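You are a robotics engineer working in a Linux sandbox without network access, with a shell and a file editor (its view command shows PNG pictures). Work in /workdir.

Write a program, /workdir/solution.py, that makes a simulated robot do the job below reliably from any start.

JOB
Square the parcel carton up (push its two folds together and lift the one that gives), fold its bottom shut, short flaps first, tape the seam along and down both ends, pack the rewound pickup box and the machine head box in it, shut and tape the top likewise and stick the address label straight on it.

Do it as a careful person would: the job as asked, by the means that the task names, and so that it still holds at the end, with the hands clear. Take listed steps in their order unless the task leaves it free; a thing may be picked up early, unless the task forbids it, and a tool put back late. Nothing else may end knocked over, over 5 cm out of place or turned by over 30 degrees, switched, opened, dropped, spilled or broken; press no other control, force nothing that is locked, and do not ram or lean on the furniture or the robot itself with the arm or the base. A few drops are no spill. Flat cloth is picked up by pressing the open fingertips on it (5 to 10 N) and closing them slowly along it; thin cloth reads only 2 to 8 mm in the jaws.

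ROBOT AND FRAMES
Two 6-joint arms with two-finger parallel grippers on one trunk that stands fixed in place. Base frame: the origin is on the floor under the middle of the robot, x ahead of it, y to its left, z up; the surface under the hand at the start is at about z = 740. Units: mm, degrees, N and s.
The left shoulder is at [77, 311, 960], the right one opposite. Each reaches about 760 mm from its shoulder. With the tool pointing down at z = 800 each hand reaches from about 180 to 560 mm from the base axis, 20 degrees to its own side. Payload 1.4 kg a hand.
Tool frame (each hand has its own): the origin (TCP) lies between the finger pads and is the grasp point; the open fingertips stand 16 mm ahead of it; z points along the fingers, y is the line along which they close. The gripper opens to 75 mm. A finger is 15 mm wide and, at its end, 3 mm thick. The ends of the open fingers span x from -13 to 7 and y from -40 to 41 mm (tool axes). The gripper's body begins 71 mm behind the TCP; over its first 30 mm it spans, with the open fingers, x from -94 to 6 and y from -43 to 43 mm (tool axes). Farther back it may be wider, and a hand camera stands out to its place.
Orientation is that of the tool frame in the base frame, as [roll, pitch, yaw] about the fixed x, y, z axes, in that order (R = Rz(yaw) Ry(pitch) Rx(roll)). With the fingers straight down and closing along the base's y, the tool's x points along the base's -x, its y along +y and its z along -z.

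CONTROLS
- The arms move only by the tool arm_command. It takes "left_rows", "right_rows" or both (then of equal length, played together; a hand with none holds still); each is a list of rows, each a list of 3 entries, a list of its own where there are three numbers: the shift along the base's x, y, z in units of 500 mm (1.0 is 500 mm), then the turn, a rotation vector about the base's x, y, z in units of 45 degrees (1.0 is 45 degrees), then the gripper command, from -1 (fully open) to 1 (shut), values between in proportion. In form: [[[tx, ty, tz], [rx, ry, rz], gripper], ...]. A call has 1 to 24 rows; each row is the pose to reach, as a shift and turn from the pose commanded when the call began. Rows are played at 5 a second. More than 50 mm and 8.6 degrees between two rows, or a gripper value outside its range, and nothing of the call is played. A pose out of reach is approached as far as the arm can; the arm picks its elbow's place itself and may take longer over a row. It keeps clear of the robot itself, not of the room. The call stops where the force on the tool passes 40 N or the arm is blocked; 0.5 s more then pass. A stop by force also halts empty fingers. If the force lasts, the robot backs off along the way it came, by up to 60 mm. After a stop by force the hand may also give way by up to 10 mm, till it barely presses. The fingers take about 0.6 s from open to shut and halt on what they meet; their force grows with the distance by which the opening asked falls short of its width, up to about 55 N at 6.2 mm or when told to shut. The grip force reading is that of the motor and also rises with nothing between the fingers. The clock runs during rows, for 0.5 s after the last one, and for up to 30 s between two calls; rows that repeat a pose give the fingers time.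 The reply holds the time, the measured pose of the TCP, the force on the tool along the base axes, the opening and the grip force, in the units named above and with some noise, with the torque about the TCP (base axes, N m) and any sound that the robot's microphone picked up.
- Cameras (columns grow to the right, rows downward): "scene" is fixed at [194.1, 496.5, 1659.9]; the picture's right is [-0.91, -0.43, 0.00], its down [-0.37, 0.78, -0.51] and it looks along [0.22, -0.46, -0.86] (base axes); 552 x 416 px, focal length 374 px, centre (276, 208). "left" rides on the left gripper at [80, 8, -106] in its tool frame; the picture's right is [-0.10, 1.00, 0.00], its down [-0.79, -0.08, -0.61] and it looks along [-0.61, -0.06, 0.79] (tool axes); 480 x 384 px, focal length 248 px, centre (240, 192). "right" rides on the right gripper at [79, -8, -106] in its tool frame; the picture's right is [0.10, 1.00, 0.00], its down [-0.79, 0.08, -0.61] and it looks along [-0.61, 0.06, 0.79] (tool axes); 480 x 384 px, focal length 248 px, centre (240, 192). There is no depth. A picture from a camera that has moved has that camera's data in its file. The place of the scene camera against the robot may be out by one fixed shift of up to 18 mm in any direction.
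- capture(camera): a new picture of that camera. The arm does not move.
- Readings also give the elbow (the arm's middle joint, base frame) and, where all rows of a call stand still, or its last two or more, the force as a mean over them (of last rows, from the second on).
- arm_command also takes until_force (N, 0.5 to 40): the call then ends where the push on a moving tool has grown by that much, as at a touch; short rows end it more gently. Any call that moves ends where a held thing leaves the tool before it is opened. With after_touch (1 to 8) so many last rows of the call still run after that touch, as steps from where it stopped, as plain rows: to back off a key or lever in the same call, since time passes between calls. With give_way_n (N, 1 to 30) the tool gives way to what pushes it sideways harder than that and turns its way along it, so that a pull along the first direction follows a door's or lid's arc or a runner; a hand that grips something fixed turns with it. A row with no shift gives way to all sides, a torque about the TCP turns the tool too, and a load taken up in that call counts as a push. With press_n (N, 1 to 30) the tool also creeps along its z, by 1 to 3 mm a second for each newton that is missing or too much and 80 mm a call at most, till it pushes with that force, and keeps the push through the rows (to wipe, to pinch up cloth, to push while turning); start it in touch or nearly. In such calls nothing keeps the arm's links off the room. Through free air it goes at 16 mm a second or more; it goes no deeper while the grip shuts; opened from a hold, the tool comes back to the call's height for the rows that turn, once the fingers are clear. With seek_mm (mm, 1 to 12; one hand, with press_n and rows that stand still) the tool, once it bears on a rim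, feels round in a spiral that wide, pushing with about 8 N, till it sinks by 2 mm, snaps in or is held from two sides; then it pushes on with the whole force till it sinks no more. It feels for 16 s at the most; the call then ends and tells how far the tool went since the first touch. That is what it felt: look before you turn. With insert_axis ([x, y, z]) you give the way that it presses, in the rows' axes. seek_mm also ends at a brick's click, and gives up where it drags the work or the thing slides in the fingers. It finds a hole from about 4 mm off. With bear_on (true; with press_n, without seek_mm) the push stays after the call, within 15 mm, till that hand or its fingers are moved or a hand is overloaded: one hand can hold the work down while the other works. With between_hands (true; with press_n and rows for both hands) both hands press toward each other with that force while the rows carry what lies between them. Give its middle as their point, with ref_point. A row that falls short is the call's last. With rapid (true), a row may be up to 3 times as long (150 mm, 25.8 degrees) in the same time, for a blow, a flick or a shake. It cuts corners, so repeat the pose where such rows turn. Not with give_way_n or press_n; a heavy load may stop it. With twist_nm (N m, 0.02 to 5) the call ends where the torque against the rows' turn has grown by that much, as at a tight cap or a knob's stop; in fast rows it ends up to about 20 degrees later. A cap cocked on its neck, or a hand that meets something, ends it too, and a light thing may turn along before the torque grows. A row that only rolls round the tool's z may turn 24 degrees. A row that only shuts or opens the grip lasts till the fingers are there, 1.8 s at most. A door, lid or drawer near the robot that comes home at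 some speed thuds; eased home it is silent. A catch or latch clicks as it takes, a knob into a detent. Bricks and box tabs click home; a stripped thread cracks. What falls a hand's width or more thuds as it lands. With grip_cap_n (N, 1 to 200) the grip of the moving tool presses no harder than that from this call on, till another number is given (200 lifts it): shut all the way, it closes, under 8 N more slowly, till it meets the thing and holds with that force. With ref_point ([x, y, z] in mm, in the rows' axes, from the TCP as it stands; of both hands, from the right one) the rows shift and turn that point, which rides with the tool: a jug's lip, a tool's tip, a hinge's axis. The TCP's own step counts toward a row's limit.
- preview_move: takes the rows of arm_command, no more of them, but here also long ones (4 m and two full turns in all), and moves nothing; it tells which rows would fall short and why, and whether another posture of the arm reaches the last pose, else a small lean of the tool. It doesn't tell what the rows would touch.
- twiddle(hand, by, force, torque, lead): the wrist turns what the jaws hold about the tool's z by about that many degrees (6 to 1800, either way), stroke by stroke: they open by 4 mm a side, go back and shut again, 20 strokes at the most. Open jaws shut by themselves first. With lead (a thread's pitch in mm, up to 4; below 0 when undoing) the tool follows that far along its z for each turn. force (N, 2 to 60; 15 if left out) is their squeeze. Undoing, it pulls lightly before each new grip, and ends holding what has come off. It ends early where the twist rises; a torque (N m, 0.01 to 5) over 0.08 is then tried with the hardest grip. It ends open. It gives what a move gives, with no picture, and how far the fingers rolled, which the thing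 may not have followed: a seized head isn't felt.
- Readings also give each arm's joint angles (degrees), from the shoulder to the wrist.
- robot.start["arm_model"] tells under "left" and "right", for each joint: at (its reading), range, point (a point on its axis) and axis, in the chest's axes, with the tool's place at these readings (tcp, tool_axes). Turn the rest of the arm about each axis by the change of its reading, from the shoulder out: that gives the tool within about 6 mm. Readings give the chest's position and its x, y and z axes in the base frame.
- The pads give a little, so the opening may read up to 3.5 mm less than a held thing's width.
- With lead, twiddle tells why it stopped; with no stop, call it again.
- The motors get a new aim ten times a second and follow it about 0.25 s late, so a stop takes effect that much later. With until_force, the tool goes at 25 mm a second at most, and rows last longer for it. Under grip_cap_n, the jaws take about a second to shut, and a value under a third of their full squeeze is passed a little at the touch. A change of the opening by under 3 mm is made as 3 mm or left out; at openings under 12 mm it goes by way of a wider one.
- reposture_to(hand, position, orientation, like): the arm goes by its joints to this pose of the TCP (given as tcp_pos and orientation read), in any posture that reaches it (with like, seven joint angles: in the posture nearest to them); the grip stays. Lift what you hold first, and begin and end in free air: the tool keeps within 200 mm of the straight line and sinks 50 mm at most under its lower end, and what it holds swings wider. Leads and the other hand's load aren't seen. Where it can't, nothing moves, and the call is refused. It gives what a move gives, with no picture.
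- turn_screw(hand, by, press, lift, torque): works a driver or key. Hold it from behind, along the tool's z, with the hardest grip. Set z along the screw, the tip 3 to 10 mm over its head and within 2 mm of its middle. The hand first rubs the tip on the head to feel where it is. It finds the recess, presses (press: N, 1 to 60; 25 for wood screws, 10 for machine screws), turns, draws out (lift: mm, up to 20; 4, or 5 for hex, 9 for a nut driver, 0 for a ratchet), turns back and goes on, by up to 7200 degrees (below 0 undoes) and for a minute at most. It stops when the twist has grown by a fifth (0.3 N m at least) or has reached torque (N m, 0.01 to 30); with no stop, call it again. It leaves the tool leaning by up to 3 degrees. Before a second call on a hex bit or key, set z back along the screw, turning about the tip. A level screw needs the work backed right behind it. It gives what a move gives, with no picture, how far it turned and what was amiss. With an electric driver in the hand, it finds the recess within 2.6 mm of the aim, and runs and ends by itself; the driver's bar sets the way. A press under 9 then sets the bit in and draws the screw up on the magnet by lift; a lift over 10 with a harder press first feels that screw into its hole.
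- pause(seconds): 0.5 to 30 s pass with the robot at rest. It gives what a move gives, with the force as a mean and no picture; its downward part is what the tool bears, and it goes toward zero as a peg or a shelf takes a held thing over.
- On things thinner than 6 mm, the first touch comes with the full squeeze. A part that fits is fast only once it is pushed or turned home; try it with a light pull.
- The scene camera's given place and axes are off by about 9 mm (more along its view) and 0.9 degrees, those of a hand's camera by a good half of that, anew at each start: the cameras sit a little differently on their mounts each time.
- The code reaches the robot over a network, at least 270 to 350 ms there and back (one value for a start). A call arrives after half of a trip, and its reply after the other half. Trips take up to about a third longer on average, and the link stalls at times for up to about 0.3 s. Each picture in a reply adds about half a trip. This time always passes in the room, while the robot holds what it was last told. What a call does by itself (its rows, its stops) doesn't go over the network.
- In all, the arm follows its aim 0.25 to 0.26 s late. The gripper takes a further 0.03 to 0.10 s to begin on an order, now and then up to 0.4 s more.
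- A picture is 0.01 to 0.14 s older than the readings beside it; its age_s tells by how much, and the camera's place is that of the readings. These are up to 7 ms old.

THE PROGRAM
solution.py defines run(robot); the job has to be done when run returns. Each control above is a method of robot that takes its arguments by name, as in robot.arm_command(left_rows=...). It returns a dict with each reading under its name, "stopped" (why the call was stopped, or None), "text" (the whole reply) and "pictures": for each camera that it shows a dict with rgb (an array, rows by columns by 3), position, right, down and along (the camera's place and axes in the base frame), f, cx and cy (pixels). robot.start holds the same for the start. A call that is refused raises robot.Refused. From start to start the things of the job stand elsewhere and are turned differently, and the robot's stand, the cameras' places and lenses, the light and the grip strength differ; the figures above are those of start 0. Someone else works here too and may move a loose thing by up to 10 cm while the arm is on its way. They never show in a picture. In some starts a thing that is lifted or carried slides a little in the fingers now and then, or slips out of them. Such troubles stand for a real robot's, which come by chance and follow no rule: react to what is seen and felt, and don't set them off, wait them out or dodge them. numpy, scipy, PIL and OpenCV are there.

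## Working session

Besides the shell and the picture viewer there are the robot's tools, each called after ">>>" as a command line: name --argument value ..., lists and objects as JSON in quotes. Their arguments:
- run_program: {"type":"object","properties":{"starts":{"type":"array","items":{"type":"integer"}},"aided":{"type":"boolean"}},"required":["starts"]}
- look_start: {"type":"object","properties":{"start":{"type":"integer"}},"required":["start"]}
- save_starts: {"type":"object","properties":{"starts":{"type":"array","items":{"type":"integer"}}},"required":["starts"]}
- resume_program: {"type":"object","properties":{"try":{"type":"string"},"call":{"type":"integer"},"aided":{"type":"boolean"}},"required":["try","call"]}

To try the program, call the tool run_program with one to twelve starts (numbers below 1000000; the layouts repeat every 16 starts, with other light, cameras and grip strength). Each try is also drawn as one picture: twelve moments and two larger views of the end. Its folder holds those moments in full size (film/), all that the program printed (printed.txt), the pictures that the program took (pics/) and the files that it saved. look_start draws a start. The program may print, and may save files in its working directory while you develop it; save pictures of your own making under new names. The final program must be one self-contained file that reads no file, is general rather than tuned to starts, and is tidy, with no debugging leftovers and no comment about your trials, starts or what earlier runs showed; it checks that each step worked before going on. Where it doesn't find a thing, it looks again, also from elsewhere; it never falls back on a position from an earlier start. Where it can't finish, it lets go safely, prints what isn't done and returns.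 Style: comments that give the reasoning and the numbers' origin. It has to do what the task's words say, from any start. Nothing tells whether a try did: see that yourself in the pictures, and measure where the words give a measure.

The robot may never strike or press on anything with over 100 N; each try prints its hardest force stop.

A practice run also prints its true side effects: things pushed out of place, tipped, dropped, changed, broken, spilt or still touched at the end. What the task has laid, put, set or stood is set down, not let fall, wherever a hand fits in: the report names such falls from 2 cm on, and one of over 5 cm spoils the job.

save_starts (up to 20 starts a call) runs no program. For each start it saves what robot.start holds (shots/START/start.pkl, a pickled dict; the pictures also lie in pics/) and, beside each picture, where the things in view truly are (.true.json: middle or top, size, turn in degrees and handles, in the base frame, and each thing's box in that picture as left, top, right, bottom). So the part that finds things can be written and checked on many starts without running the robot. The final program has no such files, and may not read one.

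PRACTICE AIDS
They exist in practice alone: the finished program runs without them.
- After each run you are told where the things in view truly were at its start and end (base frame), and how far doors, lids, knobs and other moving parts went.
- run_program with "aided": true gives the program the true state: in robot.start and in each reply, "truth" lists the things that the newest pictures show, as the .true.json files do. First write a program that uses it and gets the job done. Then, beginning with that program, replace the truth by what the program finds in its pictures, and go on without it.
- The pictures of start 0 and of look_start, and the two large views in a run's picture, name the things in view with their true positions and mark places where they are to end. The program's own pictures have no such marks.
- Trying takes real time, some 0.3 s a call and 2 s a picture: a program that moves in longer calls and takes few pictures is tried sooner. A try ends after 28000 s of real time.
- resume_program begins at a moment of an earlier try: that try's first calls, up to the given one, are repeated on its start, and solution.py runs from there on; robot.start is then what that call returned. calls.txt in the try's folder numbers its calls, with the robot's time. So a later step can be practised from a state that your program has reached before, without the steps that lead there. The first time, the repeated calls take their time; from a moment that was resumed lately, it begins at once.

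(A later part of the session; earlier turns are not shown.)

>>> run_program --starts '[192,193,194,195,198,199,200,201,203,204,205,206]'

```text
start 192: the program ran to its end; ended at 1589 s after 748 calls; force stops 0; side effects: none; picture: runs/103_start192/film.png
truly, at the start (base frame, mm): rewound pickup box middle [609.0, 105.0, 772.0], turned -174.0 degrees; parcel carton inside top [478.0, -128.0, 818.0], turned -108.0 degrees; machine head box middle [600.0, 194.0, 769.0], turned -174.0 degrees; address label middle [450.0, 134.0, 827.0], turned 96.0 degrees; label feeder middle [424.0, 132.0, 789.0], turned 96.0 degrees; parcel carton back bottom flap middle [389.0, -257.0, 751.0], turned to 0.0 degrees (shut 90.0, open 0.0); parcel carton front bottom flap middle [435.0, -114.0, 742.0], turned to 0.0 degrees (shut 90.0, open 0.0); olive work board middle [517.0, 141.0, 746.0], turned 96.0 degrees; parcel carton left bottom flap middle [450.0, -82.0, 748.0], turned to 0.0 degrees (shut 90.0, open 0.0); parcel carton back wall middle [474.0, -284.0, 751.0], turned to 178.0 degrees (shut 90.0, open 0.0); parcel carton left wall middle [531.0, -108.0, 748.0], turned to 2.0 degrees (shut 90.0, open 0.0); parcel carton back top flap middle [558.0, -311.0, 751.0], turned to 0.0 degrees (shut 90.0, open 0.0); parcel carton front top flap middle [605.0, -169.0, 742.0], turned to 0.0 degrees (shut 90.0, open 0.0); parcel carton left top flap middle [612.0, -134.0, 748.0], turned to 0.0 degrees (shut 90.0, open 0.0)
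truly, at the end (base frame, mm): parcel carton middle [542.0, -149.0, 792.0], turned -101.0 degrees; address label middle [493.0, -139.0, 846.0], turned 169.0 degrees; red tape gun middle [521.0, -530.0, 769.0], turned 0.0 degrees; polishing cloth middle [546.0, -780.0, 758.0], its own corners [[480.0, -716.0, 741.0], [451.0, -796.0, 763.0], [602.0, -776.0, 741.0], [571.0, -674.0, 741.0]], 25% lying open; label feeder middle [415.0, 140.0, 789.0], turned 87.0 degrees; parcel carton right wall middle [444.0, -244.0, 792.0], turned to 89.6 degrees (shut 90.0, open 0.0); parcel carton right top flap middle [451.0, -206.0, 839.0], turned to 89.6 degrees (shut 90.0, open 0.0); olive work board middle [517.0, 141.0, 746.0], turned 96.0 degrees; parcel carton front top flap middle [504.0, -141.0, 844.0], turned to 89.0 degrees (shut 90.0, open 0.0); parcel carton back top flap middle [428.0, -127.0, 844.0], turned to 89.2 degrees (shut 90.0, open 0.0); parcel carton left wall middle [488.0, -24.0, 792.0], turned to 89.6 degrees (shut 90.0, open 0.0); parcel carton left top flap middle [481.0, -62.0, 839.0], turned to 89.6 degrees (shut 90.0, open 0.0); parcel carton back wall middle [391.0, -119.0, 792.0], turned to 90.4 degrees (shut 90.0, open 0.0)
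truly, parts that move: parcel carton back bottom flap turns from 90 (shut) to 0 (open) degrees: 0 at the start, -15.4 to 90.3 on the way, 90 at the end; parcel carton front bottom flap turns from 90 (shut) to 0 (open) degrees: 0 at the start, -1.5 to 90.3 on the way, 90 at the end; parcel carton left bottom flap turns from 90 (shut) to 0 (open) degrees: 0 at the start, 0 to 133.3 on the way, 89.7 at the end; parcel carton back wall turns from 90 (shut) to 0 (open) degrees: 178 at the start, 45 to 178 on the way, 90.4 at the end; parcel carton left wall turns from 90 (shut) to 0 (open) degrees: 2 at the start, 2 to 135 on the way, 89.6 at the end; parcel carton back top flap turns from 90 (shut) to 0 (open) degrees: 0 at the start, -6.1 to 90.3 on the way, 89.2 at the end; parcel carton front top flap turns from 90 (shut) to 0 (open) degrees: 0 at the start, -12.7 to 90.1 on the way, 89 at the end; parcel carton left top flap turns from 90 (shut) to 0 (open) degrees: 0 at the start, -1 to 130.1 on the way, 89.6 at the end
56 s: turn gun
83 s: square up
213 s: stand up
261 s: flare far
290 s: fold short left
320 s: fold short right
350 s: shut
435 s: tape
560 s: check strip
596 s: swing
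627 s: roll over
667 s: stand up
716 s: flare far
743 s: pack
779 s: pack
827 s: pack
860 s: pack
909 s: fold short left
938 s: fold short right
969 s: shut
1050 s: tape
    Trouble: stopped in row 24 (right hand): the held thing left the tool; the commanded pose is now the measured one
1080 s: regroup
1105 s: move gun
    Trouble: the right hand has missed the gun
1130 s: regroup
1143 s: move gun
1169 s: tape
1290 s: check strip
1317 s: stick label
1486 s: press label
1564 s: move gun
The parcel is packed, taped and labelled.

start 193: the program ran to its end; ended at 1230 s after 559 calls; force stops 0; side effects: none; picture: runs/103_start193/film.png
truly, at the start (base frame, mm): rewound pickup box middle [526.0, 109.0, 772.0], turned -144.0 degrees; parcel carton inside top [356.0, -224.0, 818.0], turned -83.0 degrees; machine head box middle [473.0, 182.0, 769.0], turned -144.0 degrees; address label middle [374.0, 55.0, 827.0], turned 126.0 degrees; parcel carton left bottom flap middle [311.0, -195.0, 748.0], turned to 0.0 degrees (shut 90.0, open 0.0); parcel carton front bottom flap middle [312.0, -230.0, 742.0], turned to 0.0 degrees (shut 90.0, open 0.0); parcel carton left wall middle [395.0, -184.0, 748.0], turned to 2.0 degrees (shut 90.0, open 0.0); parcel carton left top flap middle [480.0, -173.0, 748.0], turned to 0.0 degrees (shut 90.0, open 0.0); parcel carton back bottom flap middle [331.0, -379.0, 751.0], turned to 0.0 degrees (shut 90.0, open 0.0); parcel carton front top flap middle [488.0, -207.0, 742.0], turned to 0.0 degrees (shut 90.0, open 0.0); parcel carton back wall middle [419.0, -367.0, 751.0], turned to 178.0 degrees (shut 90.0, open 0.0); label feeder middle [353.0, 40.0, 789.0], turned 126.0 degrees; parcel carton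 back top flap middle [507.0, -356.0, 751.0], turned to 0.0 degrees (shut 90.0, open 0.0); olive work board middle [428.0, 94.0, 746.0], turned 126.0 degrees; carton leaflet middle [738.0, -289.0, 873.0], turned -91.0 degrees
truly, at the end (base frame, mm): parcel carton middle [354.0, -359.0, 866.0], turned -36.0 degrees; rewound pickup box middle [526.0, 109.0, 772.0], turned -144.0 degrees; parcel carton inside top [399.0, -297.0, 911.0], turned -36.0 degrees; machine head box middle [473.0, 182.0, 769.0], turned -144.0 degrees; address label middle [373.0, 55.0, 827.0], turned 125.0 degrees; parcel carton front bottom flap middle [376.0, -328.0, 917.0], turned to 90.2 degrees (shut 90.0, open 0.0); parcel carton left bottom flap middle [340.0, -253.0, 913.0], turned to 89.9 degrees (shut 90.0, open 0.0); parcel carton back bottom flap middle [423.0, -266.0, 917.0], turned to 90.1 degrees (shut 90.0, open 0.0); parcel carton left wall middle [310.0, -231.0, 866.0], turned to 89.6 degrees (shut 90.0, open 0.0); parcel carton back wall middle [446.0, -235.0, 866.0], turned to 90.4 degrees (shut 90.0, open 0.0); parcel carton front top flap middle [354.0, -359.0, 778.0], turned to 0.1 degrees (shut 90.0, open 0.0); parcel carton left top flap middle [310.0, -231.0, 782.0], turned to 0.0 degrees (shut 90.0, open 0.0); label feeder middle [352.0, 40.0, 789.0], turned 125.0 degrees; olive work board middle [428.0, 94.0, 746.0], turned 126.0 degrees; carton leaflet middle [738.0, -289.0, 873.0], turned -91.0 degrees
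truly, parts that move: parcel carton left bottom flap turns from 90 (shut) to 0 (open) degrees: 0 at the start, 0 to 134.1 on the way, 89.9 at the end; parcel carton front bottom flap turns from 90 (shut) to 0 (open) degrees: 0 at the start, -1.5 to 90.3 on the way, 90.2 at the end; parcel carton left wall turns from 90 (shut) to 0 (open) degrees: 2 at the start, 2 to 135 on the way, 89.6 at the end; parcel carton left top flap turns from 90 (shut) to 0 (open) degrees: 0 at the start, 0 to 0.1 on the way, 0 at the end; parcel carton back bottom flap turns from 90 (shut) to 0 (open) degrees: 0 at the start, -35.2 to 90.3 on the way, 90.1 at the end; parcel carton front top flap turns from 90 (shut) to 0 (open) degrees: 0 at the start, -0.9 to 12 on the way, 0.1 at the end; parcel carton back wall turns from 90 (shut) to 0 (open) degrees: 178 at the start, 45 to 178 on the way, 90.4 at the end; parcel carton back top flap turns from 90 (shut) to 0 (open) degrees: 0 at the start, -3.6 to 4.7 on the way, 0.5 at the end
56 s: turn gun
83 s: square up
204 s: stand up
258 s: flare far
286 s: fold short left
317 s: fold short right
354 s: shut
444 s: tape
    Trouble: the roller has left the seam
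537 s: regroup
538 s: tape
    Trouble: the roller has left the seam
638 s: regroup
639 s: tape
    Trouble: stopped in row 2 (left hand): the arm was blocked (hand on something outside); the commanded pose is now the measured one
744 s: regroup
746 s: tape
    Trouble: stopped in row 2 (left hand): the arm was blocked (hand on something outside); the commanded pose is now the measured one
849 s: regroup
851 s: tape
    Trouble: stopped in row 1 (left hand): the arm was blocked; the commanded pose is now the measured one
959 s: regroup
960 s: tape
    Trouble: the tape has torn
1077 s: regroup
1078 s: tape
    Trouble: stopped in row 1 (left hand): the arm was blocked (hand on something outside); the commanded pose is now the measured one
1183 s: regroup
Giving up: tape does not succeed
Not done: shutting and taping its bottom; packing the rewound pickup box; packing the machine head box; shutting and taping its top; sticking the label on; putting the tape gun back

start 194: the program ran to its end; ended at 1408 s after 637 calls; force stops 0; side effects: none; picture: runs/103_start194/film.png
truly, at the start (base frame, mm): rewound pickup box middle [447.0, 72.0, 772.0], turned 86.0 degrees; parcel carton inside top [395.0, -196.0, 818.0], turned -125.0 degrees; machine head box middle [537.0, 66.0, 769.0], turned 86.0 degrees; address label middle [502.0, 223.0, 827.0], turned -4.0 degrees; parcel carton back bottom flap middle [273.0, -294.0, 751.0], turned to 0.0 degrees (shut 90.0, open 0.0); parcel carton front bottom flap middle [359.0, -170.0, 742.0], turned to 0.0 degrees (shut 90.0, open 0.0); parcel carton left bottom flap middle [382.0, -144.0, 748.0], turned to 0.0 degrees (shut 90.0, open 0.0); parcel carton right bottom flap middle [256.0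, -325.0, 744.0], turned to -0.0 degrees (shut 90.0, open 0.0); parcel carton back wall middle [346.0, -344.0, 751.0], turned to 178.0 degrees (shut 90.0, open 0.0); parcel carton left wall middle [451.0, -192.0, 748.0], turned to 2.0 degrees (shut 90.0, open 0.0); parcel carton right wall middle [326.0, -373.0, 744.0], turned to 2.0 degrees (shut 90.0, open 0.0); parcel carton back top flap middle [419.0, -395.0, 751.0], turned to 0.0 degrees (shut 90.0, open 0.0); parcel carton front top flap middle [504.0, -272.0, 742.0], turned to 0.0 degrees (shut 90.0, open 0.0); parcel carton left top flap middle [521.0, -241.0, 748.0], turned to 0.0 degrees (shut 90.0, open 0.0); olive work board middle [498.0, 157.0, 746.0], turned -4.0 degrees; parcel carton right top flap middle [396.0, -422.0, 744.0], turned to -0.0 degrees (shut 90.0, open 0.0)
truly, at the end (base frame, mm): parcel carton middle [301.0, -112.0, 866.0], turned -94.0 degrees; parcel carton inside top [378.0, -118.0, 911.0], turned -94.0 degrees; parcel carton right wall middle [370.0, -230.0, 866.0], turned to 89.7 degrees (shut 90.0, open 0.0); parcel carton right bottom flap middle [373.0, -192.0, 915.0], turned to 87.3 degrees (shut 90.0, open 0.0); red tape gun middle [474.0, -543.0, 767.0], turned 154.0 degrees; parcel carton right top flap middle [370.0, -230.0, 782.0], turned to -0.3 degrees (shut 90.0, open 0.0); parcel carton front bottom flap middle [331.0, -115.0, 940.0], turned to 52.5 degrees (shut 90.0, open 0.0); parcel carton back bottom flap middle [424.0, -122.0, 941.0], turned to 52.2 degrees (shut 90.0, open 0.0); parcel carton left wall middle [386.0, -7.0, 866.0], turned to 89.7 degrees (shut 90.0, open 0.0); parcel carton back wall middle [454.0, -124.0, 866.0], turned to 90.3 degrees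 (shut 90.0, open 0.0); parcel carton front top flap middle [302.0, -112.0, 778.0], turned to 1.1 degrees (shut 90.0, open 0.0); parcel carton left bottom flap middle [383.0, -45.0, 915.0], turned to 87.3 degrees (shut 90.0, open 0.0)
truly, parts that move: parcel carton back bottom flap turns from 90 (shut) to 0 (open) degrees: 0 at the start, -25.5 to 90.3 on the way, 52.2 at the end; parcel carton front bottom flap turns from 90 (shut) to 0 (open) degrees: 0 at the start, -1.5 to 90.3 on the way, 52.5 at the end; parcel carton left bottom flap turns from 90 (shut) to 0 (open) degrees: 0 at the start, 0 to 134.4 on the way, 87.3 at the end; parcel carton right bottom flap turns from 90 (shut) to 0 (open) degrees: -0 at the start, -0 to 135.1 on the way, 87.3 at the end; parcel carton back wall turns from 90 (shut) to 0 (open) degrees: 178 at the start, 45 to 178 on the way, 90.3 at the end; parcel carton left wall turns from 90 (shut) to 0 (open) degrees: 2 at the start, 2 to 135 on the way, 89.7 at the end; parcel carton right wall turns from 90 (shut) to 0 (open) degrees: 2 at the start, 2 to 135 on the way, 89.7 at the end; parcel carton back top flap turns from 90 (shut) to 0 (open) degrees: 0 at the start, -5.2 to 4.1 on the way, 0.2 at the end
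56 s: turn gun
87 s: square up
217 s: stand up
274 s: flare far
303 s: fold short left
341 s: fold short right
375 s: shut
465 s: tape
    Trouble: stopped in row 10 (right hand): the held thing left the tool; the commanded pose is now the measured one
497 s: regroup
518 s: move gun
    Trouble: the gun is not seen
534 s: regroup
    Trouble: the gun is not found
579 s: regroup
    Trouble: the gun is not found
616 s: regroup
    Trouble: the gun is not found
656 s: regroup
    Trouble: the gun is not found
695 s: regroup
    Trouble: the gun is not found
742 s: regroup
    Trouble: the gun is not found
792 s: regroup
    Trouble: the gun is not found
836 s: regroup
    Trouble: the gun is not found
889 s: regroup
    Trouble: the gun is not found
935 s: regroup
    Trouble: the gun is not found
982 s: regroup
    Trouble: the gun is not found
1024 s: regroup
    Trouble: the gun is not found
1068 s: regroup
    Trouble: the gun is not found
1111 s: regroup
    Trouble: the gun is not found
1161 s: regroup
    Trouble: the gun is not found
1203 s: regroup
    Trouble: the gun is not found
1246 s: regroup
    Trouble: the gun is not found
1286 s: regroup
    Trouble: the gun is not found
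1342 s: regroup
    Trouble: the gun is not found
Giving up: regroup does not succeed
Not done: shutting and taping its bottom; packing the rewound pickup box; packing the machine head box; shutting and taping its top; sticking the label on; putting the tape gun back

start 195: the program ran to its end; ended at 1273 s after 598 calls; force stops 0; side effects: none; picture: runs/103_start195/film.png
truly, at the start (base frame, mm): parcel carton middle [375.0, -42.0, 742.0], turned -99.0 degrees; rewound pickup box middle [441.0, 300.0, 772.0], turned 10.0 degrees; parcel carton inside top [331.0, -35.0, 818.0], turned -99.0 degrees; machine head box middle [458.0, 211.0, 769.0], turned 10.0 degrees; address label middle [602.0, 283.0, 827.0], turned -80.0 degrees; parcel carton left bottom flap middle [297.0, 6.0, 748.0], turned to 0.0 degrees (shut 90.0, open 0.0); parcel carton front bottom flap middle [288.0, -28.0, 742.0], turned to 0.0 degrees (shut 90.0, open 0.0); parcel carton left wall middle [381.0, -7.0, 748.0], turned to 2.0 degrees (shut 90.0, open 0.0); parcel carton back bottom flap middle [264.0, -176.0, 751.0], turned to 0.0 degrees (shut 90.0, open 0.0); parcel carton back wall middle [352.0, -190.0, 751.0], turned to 178.0 degrees (shut 90.0, open 0.0); parcel carton left top flap middle [465.0, -20.0, 748.0], turned to 0.0 degrees (shut 90.0, open 0.0); parcel carton front top flap middle [463.0, -56.0, 742.0], turned to 0.0 degrees (shut 90.0, open 0.0); parcel carton back top flap middle [439.0, -204.0, 751.0], turned to 0.0 degrees (shut 90.0, open 0.0); olive work board middle [536.0, 271.0, 746.0], turned -80.0 degrees; label feeder middle [628.0, 288.0, 789.0], turned -80.0 degrees
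truly, at the end (base frame, mm): parcel carton middle [405.0, -66.0, 792.0], turned -53.0 degrees; address label middle [379.0, -109.0, 845.0], turned -143.0 degrees; red tape gun middle [434.0, -453.0, 769.0], turned -23.0 degrees; parcel carton right top flap middle [387.0, -172.0, 839.0], turned to 89.7 degrees (shut 90.0, open 0.0); parcel carton back wall middle [282.0, -159.0, 792.0], turned to 90.6 degrees (shut 90.0, open 0.0); parcel carton back top flap middle [313.0, -136.0, 843.0], turned to 89.9 degrees (shut 90.0, open 0.0); polishing cloth middle [447.0, -730.0, 758.0], its own corners [[380.0, -666.0, 741.0], [352.0, -746.0, 763.0], [502.0, -726.0, 741.0], [471.0, -624.0, 741.0]], 25% lying open; olive work board middle [536.0, 271.0, 746.0], turned -80.0 degrees; parcel carton front top flap middle [374.0, -89.0, 843.0], turned to 90.0 degrees (shut 90.0, open 0.0); label feeder middle [628.0, 288.0, 789.0], turned -80.0 degrees; parcel carton left top flap middle [300.0, -54.0, 839.0], turned to 89.7 degrees (shut 90.0, open 0.0); parcel carton left wall middle [277.0, -23.0, 792.0], turned to 89.4 degrees (shut 90.0, open 0.0)
truly, parts that move: parcel carton left bottom flap turns from 90 (shut) to 0 (open) degrees: 0 at the start, 0 to 134.5 on the way, 89.7 at the end; parcel carton front bottom flap turns from 90 (shut) to 0 (open) degrees: 0 at the start, -1.5 to 90.3 on the way, 90 at the end; parcel carton left wall turns from 90 (shut) to 0 (open) degrees: 2 at the start, 2 to 135 on the way, 89.4 at the end; parcel carton back bottom flap turns from 90 (shut) to 0 (open) degrees: 0 at the start, -13.8 to 90.3 on the way, 90 at the end; parcel carton back wall turns from 90 (shut) to 0 (open) degrees: 178 at the start, 45 to 178 on the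 way, 90.6 at the end; parcel carton left top flap turns from 90 (shut) to 0 (open) degrees: 0 at the start, 0 to 128.8 on the way, 89.7 at the end; parcel carton front top flap turns from 90 (shut) to 0 (open) degrees: 0 at the start, -20 to 90.3 on the way, 90 at the end; parcel carton back top flap turns from 90 (shut) to 0 (open) degrees: 0 at the start, -5.2 to 90.3 on the way, 89.9 at the end
57 s: turn gun
86 s: square up
187 s: stand up
236 s: flare far
264 s: fold short left
293 s: fold short right
322 s: shut
407 s: tape
526 s: check strip
552 s: swing
586 s: roll over
626 s: stand up
671 s: flare far
697 s: pack
748 s: pack
    Moved: the rewound pickup box has been moved
757 s: pack
808 s: fold short left
837 s: fold short right
871 s: shut
957 s: tape
1083 s: check strip
1111 s: stick label
1173 s: press label
1247 s: move gun
The parcel is packed, taped and labelled.

start 198: the program ran to its end; ended at 1213 s after 576 calls; force stops 0; side effects: none; picture: runs/103_start198/film.png
truly, at the start (base frame, mm): parcel carton middle [381.0, -53.0, 742.0], turned -95.0 degrees; rewound pickup box middle [420.0, 296.0, 772.0], turned 6.0 degrees; parcel carton inside top [337.0, -49.0, 818.0], turned -95.0 degrees; machine head box middle [429.0, 206.0, 769.0], turned 6.0 degrees; address label middle [579.0, 267.0, 827.0], turned -84.0 degrees; parcel carton left bottom flap middle [300.0, -11.0, 748.0], turned to 0.0 degrees (shut 90.0, open 0.0); parcel carton front bottom flap middle [293.0, -45.0, 742.0], turned to 0.0 degrees (shut 90.0, open 0.0); parcel carton left wall middle [384.0, -18.0, 748.0], turned to 2.0 degrees (shut 90.0, open 0.0); parcel carton back bottom flap middle [280.0, -195.0, 751.0], turned to 0.0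 degrees (shut 90.0, open 0.0); parcel carton back wall middle [369.0, -202.0, 751.0], turned to 178.0 degrees (shut 90.0, open 0.0); olive work board middle [512.0, 260.0, 746.0], turned -84.0 degrees; parcel carton left top flap middle [469.0, -25.0, 748.0], turned to 0.0 degrees (shut 90.0, open 0.0); parcel carton front top flap middle [470.0, -60.0, 742.0], turned to 0.0 degrees (shut 90.0, open 0.0); label feeder middle [605.0, 269.0, 789.0], turned -84.0 degrees; parcel carton back top flap middle [458.0, -209.0, 751.0], turned to 0.0 degrees (shut 90.0, open 0.0); carton leaflet middle [691.0, -92.0, 873.0], turned -88.0 degrees
truly, at the end (base frame, mm): address label middle [377.0, -114.0, 845.0], turned -146.0 degrees; red tape gun middle [506.0, -444.0, 769.0], turned -13.0 degrees; polishing cloth middle [396.0, -680.0, 758.0], its own corners [[330.0, -616.0, 741.0], [302.0, -696.0, 763.0], [452.0, -676.0, 741.0], [421.0, -574.0, 741.0]], 25% lying open; parcel carton right top flap middle [381.0, -177.0, 839.0], turned to 89.8 degrees (shut 90.0, open 0.0); parcel carton back wall middle [276.0, -160.0, 792.0], turned to 90.2 degrees (shut 90.0, open 0.0); parcel carton back top flap middle [308.0, -139.0, 843.0], turned to 89.9 degrees (shut 90.0, open 0.0); olive work board middle [512.0, 260.0, 746.0], turned -84.0 degrees; parcel carton front top flap middle [371.0, -95.0, 843.0], turned to 90.1 degrees (shut 90.0, open 0.0); label feeder middle [605.0, 269.0, 789.0], turned -84.0 degrees; parcel carton left wall middle [276.0, -24.0, 792.0], turned to 89.8 degrees (shut 90.0, open 0.0); parcel carton left top flap middle [298.0, -56.0, 839.0], turned to 89.8 degrees (shut 90.0, open 0.0); carton leaflet middle [691.0, -92.0, 873.0], turned -88.0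 degrees
truly, parts that move: parcel carton left bottom flap turns from 90 (shut) to 0 (open) degrees: 0 at the start, 0 to 133.9 on the way, 89.7 at the end; parcel carton front bottom flap turns from 90 (shut) to 0 (open) degrees: 0 at the start, -1.5 to 90.3 on the way, 90 at the end; parcel carton left wall turns from 90 (shut) to 0 (open) degrees: 2 at the start, 2 to 135 on the way, 89.8 at the end; parcel carton back bottom flap turns from 90 (shut) to 0 (open) degrees: 0 at the start, -13 to 90.3 on the way, 90 at the end; parcel carton back wall turns from 90 (shut) to 0 (open) degrees: 178 at the start, 45 to 178 on the way, 90.2 at the end; parcel carton left top flap turns from 90 (shut) to 0 (open) degrees: 0 at the start, -1.3 to 128.6 on the way, 89.8 at the end; parcel carton front top flap turns from 90 (shut) to 0 (open) degrees: 0 at the start, -15.2 to 90.3 on the way, 90.1 at the end; parcel carton back top flap turns from 90 (shut) to 0 (open) degrees: 0 at the start, -4.8 to 90.3 on the way, 89.9 at the end
60 s: turn gun
88 s: square up
185 s: stand up
230 s: flare far
256 s: fold short left
284 s: fold short right
312 s: shut
395 s: tape
513 s: check strip
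538 s: swing
566 s: roll over
605 s: stand up
650 s: flare far
676 s: pack
725 s: pack
775 s: fold short left
803 s: fold short right
833 s: shut
917 s: tape
1035 s: check strip
1061 s: stick label
1117 s: press label
1190 s: move gun
The parcel is packed, taped and labelled.

start 199: the program ran to its end; ended at 1221 s after 559 calls; force stops 0; side effects: none; picture: runs/103_start199/film.png
truly, at the start (base frame, mm): parcel carton middle [463.0, -60.0, 742.0], turned -76.0 degrees; rewound pickup box middle [531.0, 327.0, 772.0], turned -8.0 degrees; parcel carton inside top [420.0, -71.0, 818.0], turned -76.0 degrees; machine head box middle [519.0, 237.0, 769.0], turned -8.0 degrees; address label middle [679.0, 261.0, 827.0], turned -98.0 degrees; parcel carton left bottom flap middle [372.0, -47.0, 748.0], turned to 0.0 degrees (shut 90.0, open 0.0); parcel carton front bottom flap middle [377.0, -82.0, 742.0], turned to 0.0 degrees (shut 90.0, open 0.0); parcel carton left wall middle [455.0, -26.0, 748.0], turned to 2.0 degrees (shut 90.0, open 0.0); parcel carton back bottom flap middle [415.0, -227.0, 751.0], turned to 0.0 degrees (shut 90.0, open 0.0); parcel carton left top flap middle [537.0, -5.0, 748.0], turned to 0.0 degrees (shut 90.0, open 0.0); parcel carton back wall middle [501.0, -205.0, 751.0], turned to 178.0 degrees (shut 90.0, open 0.0); parcel carton front top flap middle [549.0, -38.0, 742.0], turned to 0.0 degrees (shut 90.0, open 0.0); parcel carton back top flap middle [587.0, -183.0, 751.0], turned to 0.0 degrees (shut 90.0, open 0.0)
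truly, at the end (base frame, mm): address label middle [388.0, -105.0, 845.0], turned -145.0 degrees; red tape gun middle [479.0, -393.0, 769.0], turned 5.0 degrees; parcel carton right wall middle [421.0, -193.0, 792.0], turned to 89.5 degrees (shut 90.0, open 0.0); parcel carton right top flap middle [398.0, -162.0, 839.0], turned to 89.7 degrees (shut 90.0, open 0.0); polishing cloth middle [496.0, -680.0, 758.0], its own corners [[430.0, -616.0, 741.0], [401.0, -696.0, 763.0], [552.0, -676.0, 741.0], [521.0, -574.0, 741.0]], 25% lying open; parcel carton back wall middle [293.0, -147.0, 792.0], turned to 90.5 degrees (shut 90.0, open 0.0); parcel carton back top flap middle [324.0, -124.0, 843.0], turned to 90.0 degrees (shut 90.0, open 0.0); parcel carton front top flap middle [387.0, -79.0, 843.0], turned to 90.0 degrees (shut 90.0, open 0.0); parcel carton left wall middle [290.0, -11.0, 792.0], turned to 89.5 degrees (shut 90.0, open 0.0); parcel carton left top flap middle [313.0, -41.0, 839.0], turned to 89.7 degrees (shut 90.0, open 0.0); olive work board middle [613.0, 270.0, 746.0], turned -98.0 degrees; label feeder middle [705.0, 258.0, 789.0], turned -98.0 degrees; carton leaflet middle [780.0, -162.0, 873.0], turned -85.0 degrees
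truly, parts that move: parcel carton left bottom flap turns from 90 (shut) to 0 (open) degrees: 0 at the start, 0 to 133.5 on the way, 89.7 at the end; parcel carton front bottom flap turns from 90 (shut) to 0 (open) degrees: 0 at the start, -1.5 to 90.3 on the way, 90 at the end; parcel carton left wall turns from 90 (shut) to 0 (open) degrees: 2 at the start, 2 to 135 on the way, 89.5 at the end; parcel carton back bottom flap turns from 90 (shut) to 0 (open) degrees: 0 at the start, -15.3 to 90.3 on the way, 90 at the end; parcel carton left top flap turns from 90 (shut) to 0 (open) degrees: 0 at the start, 0 to 129.9 on the way, 89.7 at the end; parcel carton back wall turns from 90 (shut) to 0 (open) degrees: 178 at the start, 45 to 178 on the way, 90.5 at the end; parcel carton front top flap turns from 90 (shut) to 0 (open) degrees: 0 at the start, -19.9 to 90.3 on the way, 90 at the end; parcel carton back top flap turns from 90 (shut) to 0 (open) degrees: 0 at the start, -6.4 to 90.3 on the way, 90 at the end
52 s: turn gun
79 s: square up
160 s: stand up
214 s: flare far
242 s: fold short left
272 s: fold short right
302 s: shut
391 s: tape
508 s: check strip
534 s: swing
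564 s: roll over
604 s: stand up
652 s: flare far
678 s: pack
726 s: pack
775 s: fold short left
805 s: fold short right
834 s: shut
920 s: tape
1038 s: check strip
1062 s: stick label
1119 s: press label
1196 s: move gun
The parcel is packed, taped and labelled.

start 200: the program ran to its end; ended at 1544 s after 703 calls; force stops 0; side effects: none; picture: runs/103_start200/film.png
truly, at the start (base frame, mm): rewound pickup box middle [594.0, 130.0, 772.0], turned 28.0 degrees; parcel carton inside top [512.0, -234.0, 818.0], turned -112.0 degrees; machine head box middle [635.0, 50.0, 769.0], turned 28.0 degrees; address label middle [752.0, 162.0, 827.0], turned -62.0 degrees; parcel carton front bottom flap middle [471.0, -217.0, 742.0], turned to 0.0 degrees (shut 90.0, open 0.0); parcel carton left bottom flap middle [488.0, -186.0, 748.0], turned to 0.0 degrees (shut 90.0, open 0.0); parcel carton back bottom flap middle [415.0, -356.0, 751.0], turned to 0.0 degrees (shut 90.0, open 0.0); parcel carton left wall middle [567.0, -218.0, 748.0], turned to 2.0 degrees (shut 90.0, open 0.0); parcel carton back wall middle [497.0, -389.0, 751.0], turned to 178.0 degrees (shut 90.0, open 0.0); parcel carton right wall middle [484.0, -422.0, 744.0], turned to 2.0 degrees (shut 90.0, open 0.0); parcel carton left top flap middle [645.0, -250.0, 748.0], turned to 0.0 degrees (shut 90.0, open 0.0); parcel carton front top flap middle [636.0, -284.0, 742.0], turned to 0.0 degrees (shut 90.0, open 0.0); parcel carton back top flap middle [580.0, -423.0, 751.0], turned to 0.0 degrees (shut 90.0, open 0.0)
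truly, at the end (base frame, mm): address label middle [417.0, -107.0, 845.0], turned -139.0 degrees; red tape gun middle [584.0, -590.0, 769.0], turned 0.0 degrees; polishing cloth middle [596.0, -830.0, 758.0], its own corners [[530.0, -766.0, 741.0], [501.0, -846.0, 763.0], [652.0, -826.0, 741.0], [621.0, -724.0, 741.0]], 25% lying open; parcel carton right wall middle [493.0, -236.0, 792.0], turned to 89.7 degrees (shut 90.0, open 0.0); parcel carton right top flap middle [468.0, -207.0, 839.0], turned to 89.7 degrees (shut 90.0, open 0.0); parcel carton back wall middle [362.0, -201.0, 792.0], turned to 90.3 degrees (shut 90.0, open 0.0); parcel carton left top flap middle [373.0, -95.0, 839.0], turned to 89.7 degrees (shut 90.0, open 0.0); parcel carton back top flap middle [392.0, -176.0, 843.0], turned to 89.8 degrees (shut 90.0, open 0.0)
truly, parts that move: parcel carton front bottom flap turns from 90 (shut) to 0 (open) degrees: 0 at the start, -1.8 to 90.3 on the way, 90 at the end; parcel carton left bottom flap turns from 90 (shut) to 0 (open) degrees: 0 at the start, 0 to 134.4 on the way, 89.7 at the end; parcel carton back bottom flap turns from 90 (shut) to 0 (open) degrees: 0 at the start, -15.8 to 90.3 on the way, 90 at the end; parcel carton left wall turns from 90 (shut) to 0 (open) degrees: 2 at the start, 2 to 135 on the way, 89.7 at the end; parcel carton back wall turns from 90 (shut) to 0 (open) degrees: 178 at the start, 45 to 178 on the way, 90.3 at the end; parcel carton right wall turns from 90 (shut) to 0 (open) degrees: 2 at the start, 2 to 135 on the way, 89.7 at the end; parcel carton left top flap turns from 90 (shut) to 0 (open) degrees: 0 at the start, 0 to 130.4 on the way, 89.7 at the end; parcel carton front top flap turns from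 90 (shut) to 0 (open) degrees: 0 at the start, -12.4 to 90.3 on the way, 90 at the end
50 s: turn gun
77 s: square up
241 s: stand up
297 s: flare far
326 s: fold short left
361 s: fold short right
396 s: bring to spot
425 s: shut
511 s: tape
625 s: check strip
653 s: swing
687 s: swing
712 s: roll over
755 s: stand up
807 s: flare far
834 s: pack
898 s: pack
950 s: pack
988 s: pack
1052 s: fold short left
1087 s: fold short right
1121 s: shut
1209 s: tape
1332 s: check strip
1356 s: stick label
1438 s: press label
1517 s: move gun
The parcel is packed, taped and labelled.

start 201: the program ran to its end; ended at 1296 s after 600 calls; force stops 0; side effects: none; picture: runs/103_start201/film.png
truly, at the start (base frame, mm): parcel carton middle [551.0, -177.0, 742.0], turned -94.0 degrees; rewound pickup box middle [479.0, 205.0, 772.0], turned -15.0 degrees; parcel carton inside top [506.0, -174.0, 818.0], turned -94.0 degrees; machine head box middle [455.0, 118.0, 769.0], turned -15.0 degrees; address label middle [617.0, 121.0, 827.0], turned -105.0 degrees; parcel carton left bottom flap middle [468.0, -136.0, 748.0], turned to 0.0 degrees (shut 90.0, open 0.0); parcel carton front bottom flap middle [462.0, -171.0, 742.0], turned to 0.0 degrees (shut 90.0, open 0.0); parcel carton back bottom flap middle [452.0, -320.0, 751.0], turned to 0.0 degrees (shut 90.0, open 0.0); parcel carton left wall middle [553.0, -141.0, 748.0], turned to 2.0 degrees (shut 90.0, open 0.0); parcel carton right bottom flap middle [454.0, -356.0, 744.0], turned to -0.0 degrees (shut 90.0, open 0.0); parcel carton back wall middle [541.0, -326.0, 751.0], turned to 178.0 degrees (shut 90.0, open 0.0); parcel carton left top flap middle [638.0, -147.0, 748.0], turned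 to 0.0 degrees (shut 90.0, open 0.0); parcel carton front top flap middle [639.0, -182.0, 742.0], turned to 0.0 degrees (shut 90.0, open 0.0); olive work board middle [552.0, 138.0, 746.0], turned -105.0 degrees; parcel carton back top flap middle [629.0, -332.0, 751.0], turned to 0.0 degrees (shut 90.0, open 0.0)
truly, at the end (base frame, mm): parcel carton middle [497.0, -96.0, 792.0], turned -48.0 degrees; address label middle [432.0, -107.0, 845.0], turned -140.0 degrees; red tape gun middle [576.0, -533.0, 769.0], turned 0.0 degrees; polishing cloth middle [597.0, -780.0, 758.0], its own corners [[530.0, -716.0, 741.0], [502.0, -796.0, 763.0], [652.0, -776.0, 741.0], [621.0, -674.0, 741.0]], 25% lying open; parcel carton right top flap middle [490.0, -202.0, 839.0], turned to 89.7 degrees (shut 90.0, open 0.0); parcel carton back wall middle [384.0, -200.0, 792.0], turned to 90.3 degrees (shut 90.0, open 0.0); parcel carton back top flap middle [412.0, -174.0, 843.0], turned to 89.9 degrees (shut 90.0, open 0.0); olive work board middle [552.0, 138.0, 746.0], turned -105.0 degrees; parcel carton left wall middle [365.0, -65.0, 792.0], turned to 89.7 degrees (shut 90.0, open 0.0); parcel carton front top flap middle [469.0, -122.0, 843.0], turned to 90.0 degrees (shut 90.0, open 0.0); parcel carton left top flap middle [391.0, -93.0, 839.0], turned to 89.7 degrees (shut 90.0, open 0.0); label feeder middle [642.0, 114.0, 789.0], turned -105.0 degrees; parcel carton front bottom flap middle [469.0, -122.0, 742.0], turned to 90.0 degrees (shut 90.0, open 0.0)
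truly, parts that move: parcel carton left bottom flap turns from 90 (shut) to 0 (open) degrees: 0 at the start, 0 to 135.3 on the way, 89.7 at the end; parcel carton front bottom flap turns from 90 (shut) to 0 (open) degrees: 0 at the start, -1.5 to 90.3 on the way, 90 at the end; parcel carton back bottom flap turns from 90 (shut) to 0 (open) degrees: 0 at the start, -14.8 to 90.3 on the way, 90 at the end; parcel carton left wall turns from 90 (shut) to 0 (open) degrees: 2 at the start, 2 to 135 on the way, 89.7 at the end; parcel carton right bottom flap turns from 90 (shut) to 0 (open) degrees: -0 at the start, -0.2 to 129.1 on the way, 89.7 at the end; parcel carton back wall turns from 90 (shut) to 0 (open) degrees: 178 at the start, 45 to 178 on the way, 90.3 at the end; parcel carton left top flap turns from 90 (shut) to 0 (open) degrees: 0 at the start, 0 to 131.9 on the way, 89.7 at the end; parcel carton front top flap turns from 90 (shut) to 0 (open) degrees: 0 at the start, -12.2 to 90.1 on the way, 90 at the end
53 s: turn gun
82 s: square up
189 s: stand up
240 s: flare far
270 s: fold short left
302 s: fold short right
334 s: shut
419 s: tape
537 s: check strip
566 s: swing
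598 s: roll over
640 s: stand up
690 s: flare far
718 s: pack
769 s: pack
796 s: pack
850 s: fold short left
881 s: fold short right
910 s: shut
998 s: tape
1115 s: check strip
1139 s: stick label
1193 s: press label
1269 s: move gun
The parcel is packed, taped and labelled.

start 203: the program ran to its end; ended at 1428 s after 648 calls; force stops 0; side effects: none; picture: runs/103_start203/film.png
truly, at the start (base frame, mm): rewound pickup box middle [510.0, 300.0, 772.0], turned -98.0 degrees; parcel carton inside top [420.0, -112.0, 818.0], turned -110.0 degrees; machine head box middle [421.0, 312.0, 769.0], turned -98.0 degrees; address label middle [445.0, 152.0, 827.0], turned 172.0 degrees; parcel carton front bottom flap middle [378.0, -97.0, 742.0], turned to 0.0 degrees (shut 90.0, open 0.0); parcel carton left bottom flap middle [394.0, -65.0, 748.0], turned to 0.0 degrees (shut 90.0, open 0.0); parcel carton back bottom flap middle [327.0, -238.0, 751.0], turned to 0.0 degrees (shut 90.0, open 0.0); label feeder middle [441.0, 126.0, 789.0], turned 172.0 degrees; parcel carton left wall middle [474.0, -94.0, 748.0], turned to 2.0 degrees (shut 90.0, open 0.0); parcel carton back wall middle [410.0, -268.0, 751.0], turned to 178.0 degrees (shut 90.0, open 0.0); olive work board middle [454.0, 218.0, 746.0], turned 172.0 degrees; parcel carton left top flap middle [553.0, -123.0, 748.0], turned to 0.0 degrees (shut 90.0, open 0.0); parcel carton front top flap middle [545.0, -158.0, 742.0], turned to 0.0 degrees (shut 90.0, open 0.0); parcel carton back top flap middle [494.0, -298.0, 751.0], turned to 0.0 degrees (shut 90.0, open 0.0)
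truly, at the end (base frame, mm): parcel carton middle [456.0, -78.0, 792.0], turned -53.0 degrees; address label middle [415.0, -115.0, 845.0], turned -145.0 degrees; red tape gun middle [453.0, -508.0, 769.0], turned 11.0 degrees; polishing cloth middle [497.0, -730.0, 758.0], its own corners [[430.0, -666.0, 741.0], [402.0, -746.0, 763.0], [552.0, -726.0, 741.0], [521.0, -624.0, 741.0]], 25% lying open; label feeder middle [429.0, 149.0, 789.0], turned 177.0 degrees; olive work board middle [454.0, 218.0, 746.0], turned 172.0 degrees; parcel carton right wall middle [461.0, -214.0, 792.0], turned to 89.5 degrees (shut 90.0, open 0.0); parcel carton right top flap middle [438.0, -183.0, 839.0], turned to 89.7 degrees (shut 90.0, open 0.0); parcel carton back wall middle [333.0, -170.0, 792.0], turned to 90.5 degrees (shut 90.0, open 0.0); parcel carton back top flap middle [364.0, -148.0, 843.0], turned to 89.9 degrees (shut 90.0, open 0.0); parcel carton left wall middle [328.0, -34.0, 792.0], turned to 89.5 degrees (shut 90.0, open 0.0); parcel carton left top flap middle [351.0, -65.0, 839.0], turned to 89.7 degrees (shut 90.0, open 0.0); parcel carton front top flap middle [425.0, -100.0, 843.0], turned to 90.0 degrees (shut 90.0, open 0.0)
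truly, parts that move: parcel carton front bottom flap turns from 90 (shut) to 0 (open) degrees: 0 at the start, -1.5 to 90.3 on the way, 90 at the end; parcel carton left bottom flap turns from 90 (shut) to 0 (open) degrees: 0 at the start, 0 to 134.8 on the way, 89.7 at the end; parcel carton back bottom flap turns from 90 (shut) to 0 (open) degrees: 0 at the start, -15.6 to 90.3 on the way, 90 at the end; parcel carton left wall turns from 90 (shut) to 0 (open) degrees: 2 at the start, 2 to 135 on the way, 89.5 at the end; parcel carton back wall turns from 90 (shut) to 0 (open) degrees: 178 at the start, 45 to 178 on the way, 90.5 at the end; parcel carton left top flap turns from 90 (shut) to 0 (open) degrees: 0 at the start, -0.2 to 132.2 on the way, 89.7 at the end; parcel carton front top flap turns from 90 (shut) to 0 (open) degrees: 0 at the start, -13.2 to 90.3 on the way, 90 at the end; parcel carton back top flap turns from 90 (shut) to 0 (open) degrees: 0 at the start, -27.1 to 90.3 on the way, 89.9 at the end
57 s: turn gun
85 s: square up
226 s: stand up
278 s: flare far
305 s: fold short left
336 s: fold short right
367 s: shut
453 s: tape
573 s: check strip
600 s: swing
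629 s: roll over
670 s: stand up
723 s: flare far
750 s: bring to spot
778 s: flare near
810 s: pack
865 s: pack
898 s: pack
950 s: fold short left
980 s: fold short right
1009 s: shut
1099 s: tape
1225 s: check strip
1250 s: stick label
    Moved: the feeder has been moved
1266 s: stick label
1327 s: press label
1403 s: move gun
The parcel is packed, taped and labelled.

start 204: the program ran to its end; ended at 1506 s after 687 calls; force stops 0; side effects: none; picture: runs/103_start204/film.png
truly, at the start (base frame, mm): parcel carton middle [388.0, -240.0, 742.0], turned -90.0 degrees; rewound pickup box middle [421.0, -23.0, 772.0], turned 131.0 degrees; parcel carton inside top [343.0, -240.0, 818.0], turned -90.0 degrees; machine head box middle [490.0, 36.0, 769.0], turned 131.0 degrees; address label middle [354.0, 124.0, 827.0], turned 41.0 degrees; parcel carton left bottom flap middle [303.0, -205.0, 748.0], turned to 0.0 degrees (shut 90.0, open 0.0); parcel carton front bottom flap middle [299.0, -240.0, 742.0], turned to 0.0 degrees (shut 90.0, open 0.0); parcel carton left wall middle [388.0, -205.0, 748.0], turned to 2.0 degrees (shut 90.0, open 0.0); parcel carton back bottom flap middle [299.0, -390.0, 751.0], turned to 0.0 degrees (shut 90.0, open 0.0); parcel carton back wall middle [388.0, -390.0, 751.0], turned to 178.0 degrees (shut 90.0, open 0.0); parcel carton left top flap middle [473.0, -205.0, 748.0], turned to 0.0 degrees (shut 90.0, open 0.0); parcel carton front top flap middle [477.0, -240.0, 742.0], turned to 0.0 degrees (shut 90.0, open 0.0); parcel carton back top flap middle [477.0, -390.0, 751.0], turned to 0.0 degrees (shut 90.0, open 0.0); label feeder middle [337.0, 144.0, 789.0], turned 41.0 degrees; olive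 work board middle [398.0, 73.0, 746.0], turned 41.0 degrees; carton leaflet middle [728.0, -310.0, 873.0], turned -90.0 degrees
truly, at the end (base frame, mm): parcel carton middle [425.0, -230.0, 792.0], turned -60.0 degrees; address label middle [353.0, -314.0, 845.0], turned 31.0 degrees; red tape gun middle [426.0, -630.0, 769.0], turned 0.0 degrees; label feeder middle [339.0, 144.0, 789.0], turned 42.0 degrees; polishing cloth middle [444.0, -880.0, 755.0], its own corners [[352.0, -808.0, 741.0], [348.0, -896.0, 764.0], [502.0, -876.0, 741.0], [472.0, -770.0, 741.0]], 26% lying open; parcel carton right wall middle [415.0, -366.0, 792.0], turned to 89.5 degrees (shut 90.0, open 0.0); parcel carton right top flap middle [396.0, -333.0, 839.0], turned to 89.7 degrees (shut 90.0, open 0.0); olive work board middle [398.0, 74.0, 746.0], turned 41.0 degrees; parcel carton back wall middle [293.0, -308.0, 792.0], turned to 90.5 degrees (shut 90.0, open 0.0); parcel carton back top flap middle [326.0, -289.0, 843.0], turned to 89.9 degrees (shut 90.0, open 0.0); parcel carton front top flap middle [392.0, -249.0, 843.0], turned to 90.0 degrees (shut 90.0, open 0.0); parcel carton left top flap middle [323.0, -205.0, 839.0], turned to 89.7 degrees (shut 90.0, open 0.0)
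truly, parts that move: parcel carton left bottom flap turns from 90 (shut) to 0 (open) degrees: 0 at the start, -0.2 to 136.1 on the way, 89.7 at the end; parcel carton front bottom flap turns from 90 (shut) to 0 (open) degrees: 0 at the start, -1.5 to 90.3 on the way, 90 at the end; parcel carton left wall turns from 90 (shut) to 0 (open) degrees: 2 at the start, 2 to 135 on the way, 89.5 at the end; parcel carton back bottom flap turns from 90 (shut) to 0 (open) degrees: 0 at the start, -16.9 to 90.3 on the way, 90 at the end; parcel carton back wall turns from 90 (shut) to 0 (open) degrees: 178 at the start, 45 to 178 on the way, 90.5 at the end; parcel carton left top flap turns from 90 (shut) to 0 (open) degrees: 0 at the start, -0.3 to 130.7 on the way, 89.7 at the end; parcel carton front top flap turns from 90 (shut) to 0 (open) degrees: 0 at the start, -16 to 90.3 on the way, 90 at the end; parcel carton back top flap turns from 90 (shut) to 0 (open) degrees: 0 at the start, -5.8 to 90.3 on the way, 89.9 at the end
53 s: turn gun
83 s: square up
218 s: stand up
279 s: flare far
308 s: fold short left
337 s: fold short right
373 s: shut
461 s: tape
580 s: check strip
617 s: tape
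754 s: check strip
783 s: swing
815 s: roll over
858 s: stand up
895 s: flare far
927 s: pack
980 s: pack
1034 s: fold short left
1061 s: fold short right
1094 s: shut
1179 s: tape
1302 s: check strip
1327 s: stick label
1400 s: press label
1476 s: move gun
The parcel is packed, taped and labelled.

start 205: the program ran to its end; ended at 1355 s after 631 calls; force stops 0; side effects: none; picture: runs/103_start205/film.png
truly, at the start (base frame, mm): parcel carton middle [493.0, -21.0, 742.0], turned -90.0 degrees; rewound pickup box middle [606.0, 382.0, 772.0], turned -90.0 degrees; parcel carton inside top [448.0, -21.0, 818.0], turned -90.0 degrees; machine head box middle [516.0, 382.0, 769.0], turned -90.0 degrees; address label middle [561.0, 227.0, 827.0], turned 180.0 degrees; parcel carton front bottom flap middle [404.0, -21.0, 742.0], turned to 0.0 degrees (shut 90.0, open 0.0); parcel carton left bottom flap middle [408.0, 14.0, 748.0], turned to 0.0 degrees (shut 90.0, open 0.0); parcel carton back bottom flap middle [404.0, -171.0, 751.0], turned to 0.0 degrees (shut 90.0, open 0.0); parcel carton left wall middle [493.0, 14.0, 748.0], turned to 2.0 degrees (shut 90.0, open 0.0); parcel carton back wall middle [493.0, -171.0, 751.0], turned to 178.0 degrees (shut 90.0, open 0.0); parcel carton left top flap middle [578.0, 14.0, 748.0], turned to 0.0 degrees (shut 90.0, open 0.0); parcel carton front top flap middle [582.0, -21.0, 742.0], turned to 0.0 degrees (shut 90.0, open 0.0); parcel carton back top flap middle [581.0, -171.0, 751.0], turned to 0.0 degrees (shut 90.0, open 0.0); label feeder middle [561.0, 201.0, 789.0], turned 180.0 degrees
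truly, at the end (base frame, mm): parcel carton middle [491.0, -83.0, 792.0], turned -50.0 degrees; address label middle [456.0, -119.0, 845.0], turned -140.0 degrees; red tape gun middle [561.0, -466.0, 769.0], turned -8.0 degrees; polishing cloth middle [596.0, -680.0, 758.0], its own corners [[530.0, -616.0, 741.0], [501.0, -696.0, 763.0], [652.0, -676.0, 741.0], [621.0, -574.0, 741.0]], 25% lying open; parcel carton right top flap middle [479.0, -189.0, 839.0], turned to 89.7 degrees (shut 90.0, open 0.0); parcel carton back wall middle [373.0, -181.0, 792.0], turned to 90.0 degrees (shut 90.0, open 0.0); parcel carton back top flap middle [402.0, -157.0, 843.0], turned to 89.9 degrees (shut 90.0, open 0.0); label feeder middle [561.0, 201.0, 789.0], turned 180.0 degrees; olive work board middle [561.0, 294.0, 746.0], turned 180.0 degrees; parcel carton front top flap middle [462.0, -108.0, 843.0], turned to 90.0 degrees (shut 90.0, open 0.0); parcel carton left top flap middle [385.0, -75.0, 839.0], turned to 89.7 degrees (shut 90.0, open 0.0); parcel carton left wall middle [361.0, -46.0, 792.0], turned to 90.0 degrees (shut 90.0, open 0.0)
truly, parts that move: parcel carton front bottom flap turns from 90 (shut) to 0 (open) degrees: 0 at the start, -1.5 to 90.3 on the way, 90 at the end; parcel carton left bottom flap turns from 90 (shut) to 0 (open) degrees: 0 at the start, 0 to 134.4 on the way, 89.7 at the end; parcel carton back bottom flap turns from 90 (shut) to 0 (open) degrees: 0 at the start, -15.8 to 90.3 on the way, 90 at the end; parcel carton left wall turns from 90 (shut) to 0 (open) degrees: 2 at the start, 2 to 135 on the way, 90 at the end; parcel carton back wall turns from 90 (shut) to 0 (open) degrees: 178 at the start, 45 to 178 on the way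, 90 at the end; parcel carton left top flap turns from 90 (shut) to 0 (open) degrees: 0 at the start, -0.2 to 129.9 on the way, 89.7 at the end; parcel carton front top flap turns from 90 (shut) to 0 (open) degrees: 0 at the start, -12.9 to 90.1 on the way, 90 at the end; parcel carton back top flap turns from 90 (shut) to 0 (open) degrees: 0 at the start, -6.1 to 90.3 on the way, 89.9 at the end
57 s: turn gun
84 s: square up
215 s: stand up
265 s: flare far
294 s: fold short left
323 s: fold short right
353 s: shut
436 s: tape
557 s: check strip
581 s: swing
609 s: roll over
651 s: stand up
698 s: flare far
725 s: pack
757 s: pack
810 s: pack
854 s: pack
907 s: fold short left
937 s: fold short right
966 s: shut
1050 s: tape
1168 s: check strip
1194 s: stick label
1254 s: press label
1329 s: move gun
The parcel is packed, taped and labelled.

start 206: the program ran to its end; ended at 1574 s after 695 calls; force stops 0; side effects: none; picture: runs/103_start206/film.png
truly, at the start (base frame, mm): parcel carton middle [409.0, -158.0, 742.0], turned -106.0 degrees; rewound pickup box middle [482.0, 269.0, 772.0], turned -91.0 degrees; parcel carton inside top [366.0, -146.0, 818.0], turned -106.0 degrees; machine head box middle [393.0, 271.0, 769.0], turned -91.0 degrees; address label middle [435.0, 115.0, 827.0], turned 179.0 degrees; label feeder middle [434.0, 89.0, 789.0], turned 179.0 degrees; olive work board middle [436.0, 182.0, 746.0], turned 179.0 degrees; parcel carton left bottom flap middle [337.0, -101.0, 748.0], turned to 0.0 degrees (shut 90.0, open 0.0); parcel carton front bottom flap middle [323.0, -134.0, 742.0], turned to 0.0 degrees (shut 90.0, open 0.0); parcel carton left wall middle [418.0, -125.0, 748.0], turned to 2.0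 degrees (shut 90.0, open 0.0); parcel carton back bottom flap middle [282.0, -278.0, 751.0], turned to 0.0 degrees (shut 90.0, open 0.0); parcel carton back wall middle [367.0, -302.0, 751.0], turned to 178.0 degrees (shut 90.0, open 0.0); parcel carton left top flap middle [500.0, -148.0, 748.0], turned to 0.0 degrees (shut 90.0, open 0.0); parcel carton front top flap middle [494.0, -183.0, 742.0], turned to 0.0 degrees (shut 90.0, open 0.0); parcel carton back top flap middle [452.0, -327.0, 751.0], turned to 0.0 degrees (shut 90.0, open 0.0)
truly, at the end (base frame, mm): parcel carton middle [402.0, -107.0, 792.0], turned -58.0 degrees; address label middle [369.0, -156.0, 845.0], turned -149.0 degrees; red tape gun middle [476.0, -525.0, 769.0], turned 3.0 degrees; polishing cloth middle [496.0, -780.0, 758.0], its own corners [[430.0, -716.0, 741.0], [401.0, -796.0, 763.0], [552.0, -776.0, 741.0], [521.0, -674.0, 741.0]], 25% lying open; olive work board middle [436.0, 182.0, 746.0], turned 179.0 degrees; label feeder middle [434.0, 89.0, 789.0], turned 179.0 degrees; parcel carton right top flap middle [375.0, -211.0, 839.0], turned to 89.8 degrees (shut 90.0, open 0.0); parcel carton back wall middle [272.0, -189.0, 792.0], turned to 90.4 degrees (shut 90.0, open 0.0); parcel carton back top flap middle [304.0, -169.0, 843.0], turned to 89.9 degrees (shut 90.0, open 0.0); parcel carton left wall middle [277.0, -53.0, 792.0], turned to 89.6 degrees (shut 90.0, open 0.0); parcel carton left top flap middle [298.0, -85.0, 839.0], turned to 89.8 degrees (shut 90.0, open 0.0); parcel carton front top flap middle [369.0, -127.0, 843.0], turned to 90.1 degrees (shut 90.0, open 0.0)
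truly, parts that move: parcel carton left bottom flap turns from 90 (shut) to 0 (open) degrees: 0 at the start, 0 to 134 on the way, 89.7 at the end; parcel carton front bottom flap turns from 90 (shut) to 0 (open) degrees: 0 at the start, -1.5 to 90.3 on the way, 90 at the end; parcel carton left wall turns from 90 (shut) to 0 (open) degrees: 2 at the start, 2 to 135 on the way, 89.6 at the end; parcel carton back bottom flap turns from 90 (shut) to 0 (open) degrees: 0 at the start, -33.9 to 90.3 on the way, 90 at the end; parcel carton back wall turns from 90 (shut) to 0 (open) degrees: 178 at the start, 45 to 178 on the way, 90.4 at the end; parcel carton left top flap turns from 90 (shut) to 0 (open) degrees: 0 at the start, -0.6 to 130.9 on the way, 89.8 at the end; parcel carton front top flap turns from 90 (shut) to 0 (open) degrees: 0 at the start, -15.4 to 90.3 on the way, 90.1 at the end; parcel carton back top flap turns from 90 (shut) to 0 (open) degrees: 0 at the start, -3.9 to 90.3 on the way, 89.9 at the end
60 s: turn gun
89 s: square up
207 s: stand up
262 s: flare far
292 s: fold short left
322 s: fold short right
355 s: shut
444 s: tape
569 s: check strip
616 s: tape
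754 s: check strip
790 s: swing
821 s: roll over
862 s: stand up
902 s: flare far
931 s: pack
998 s: pack
1074 s: fold short left
1122 s: fold short right
1154 s: shut
1239 s: tape
1364 s: check strip
1394 s: stick label
1468 s: press label
1544 s: move gun
The parcel is packed, taped and labelled.
```

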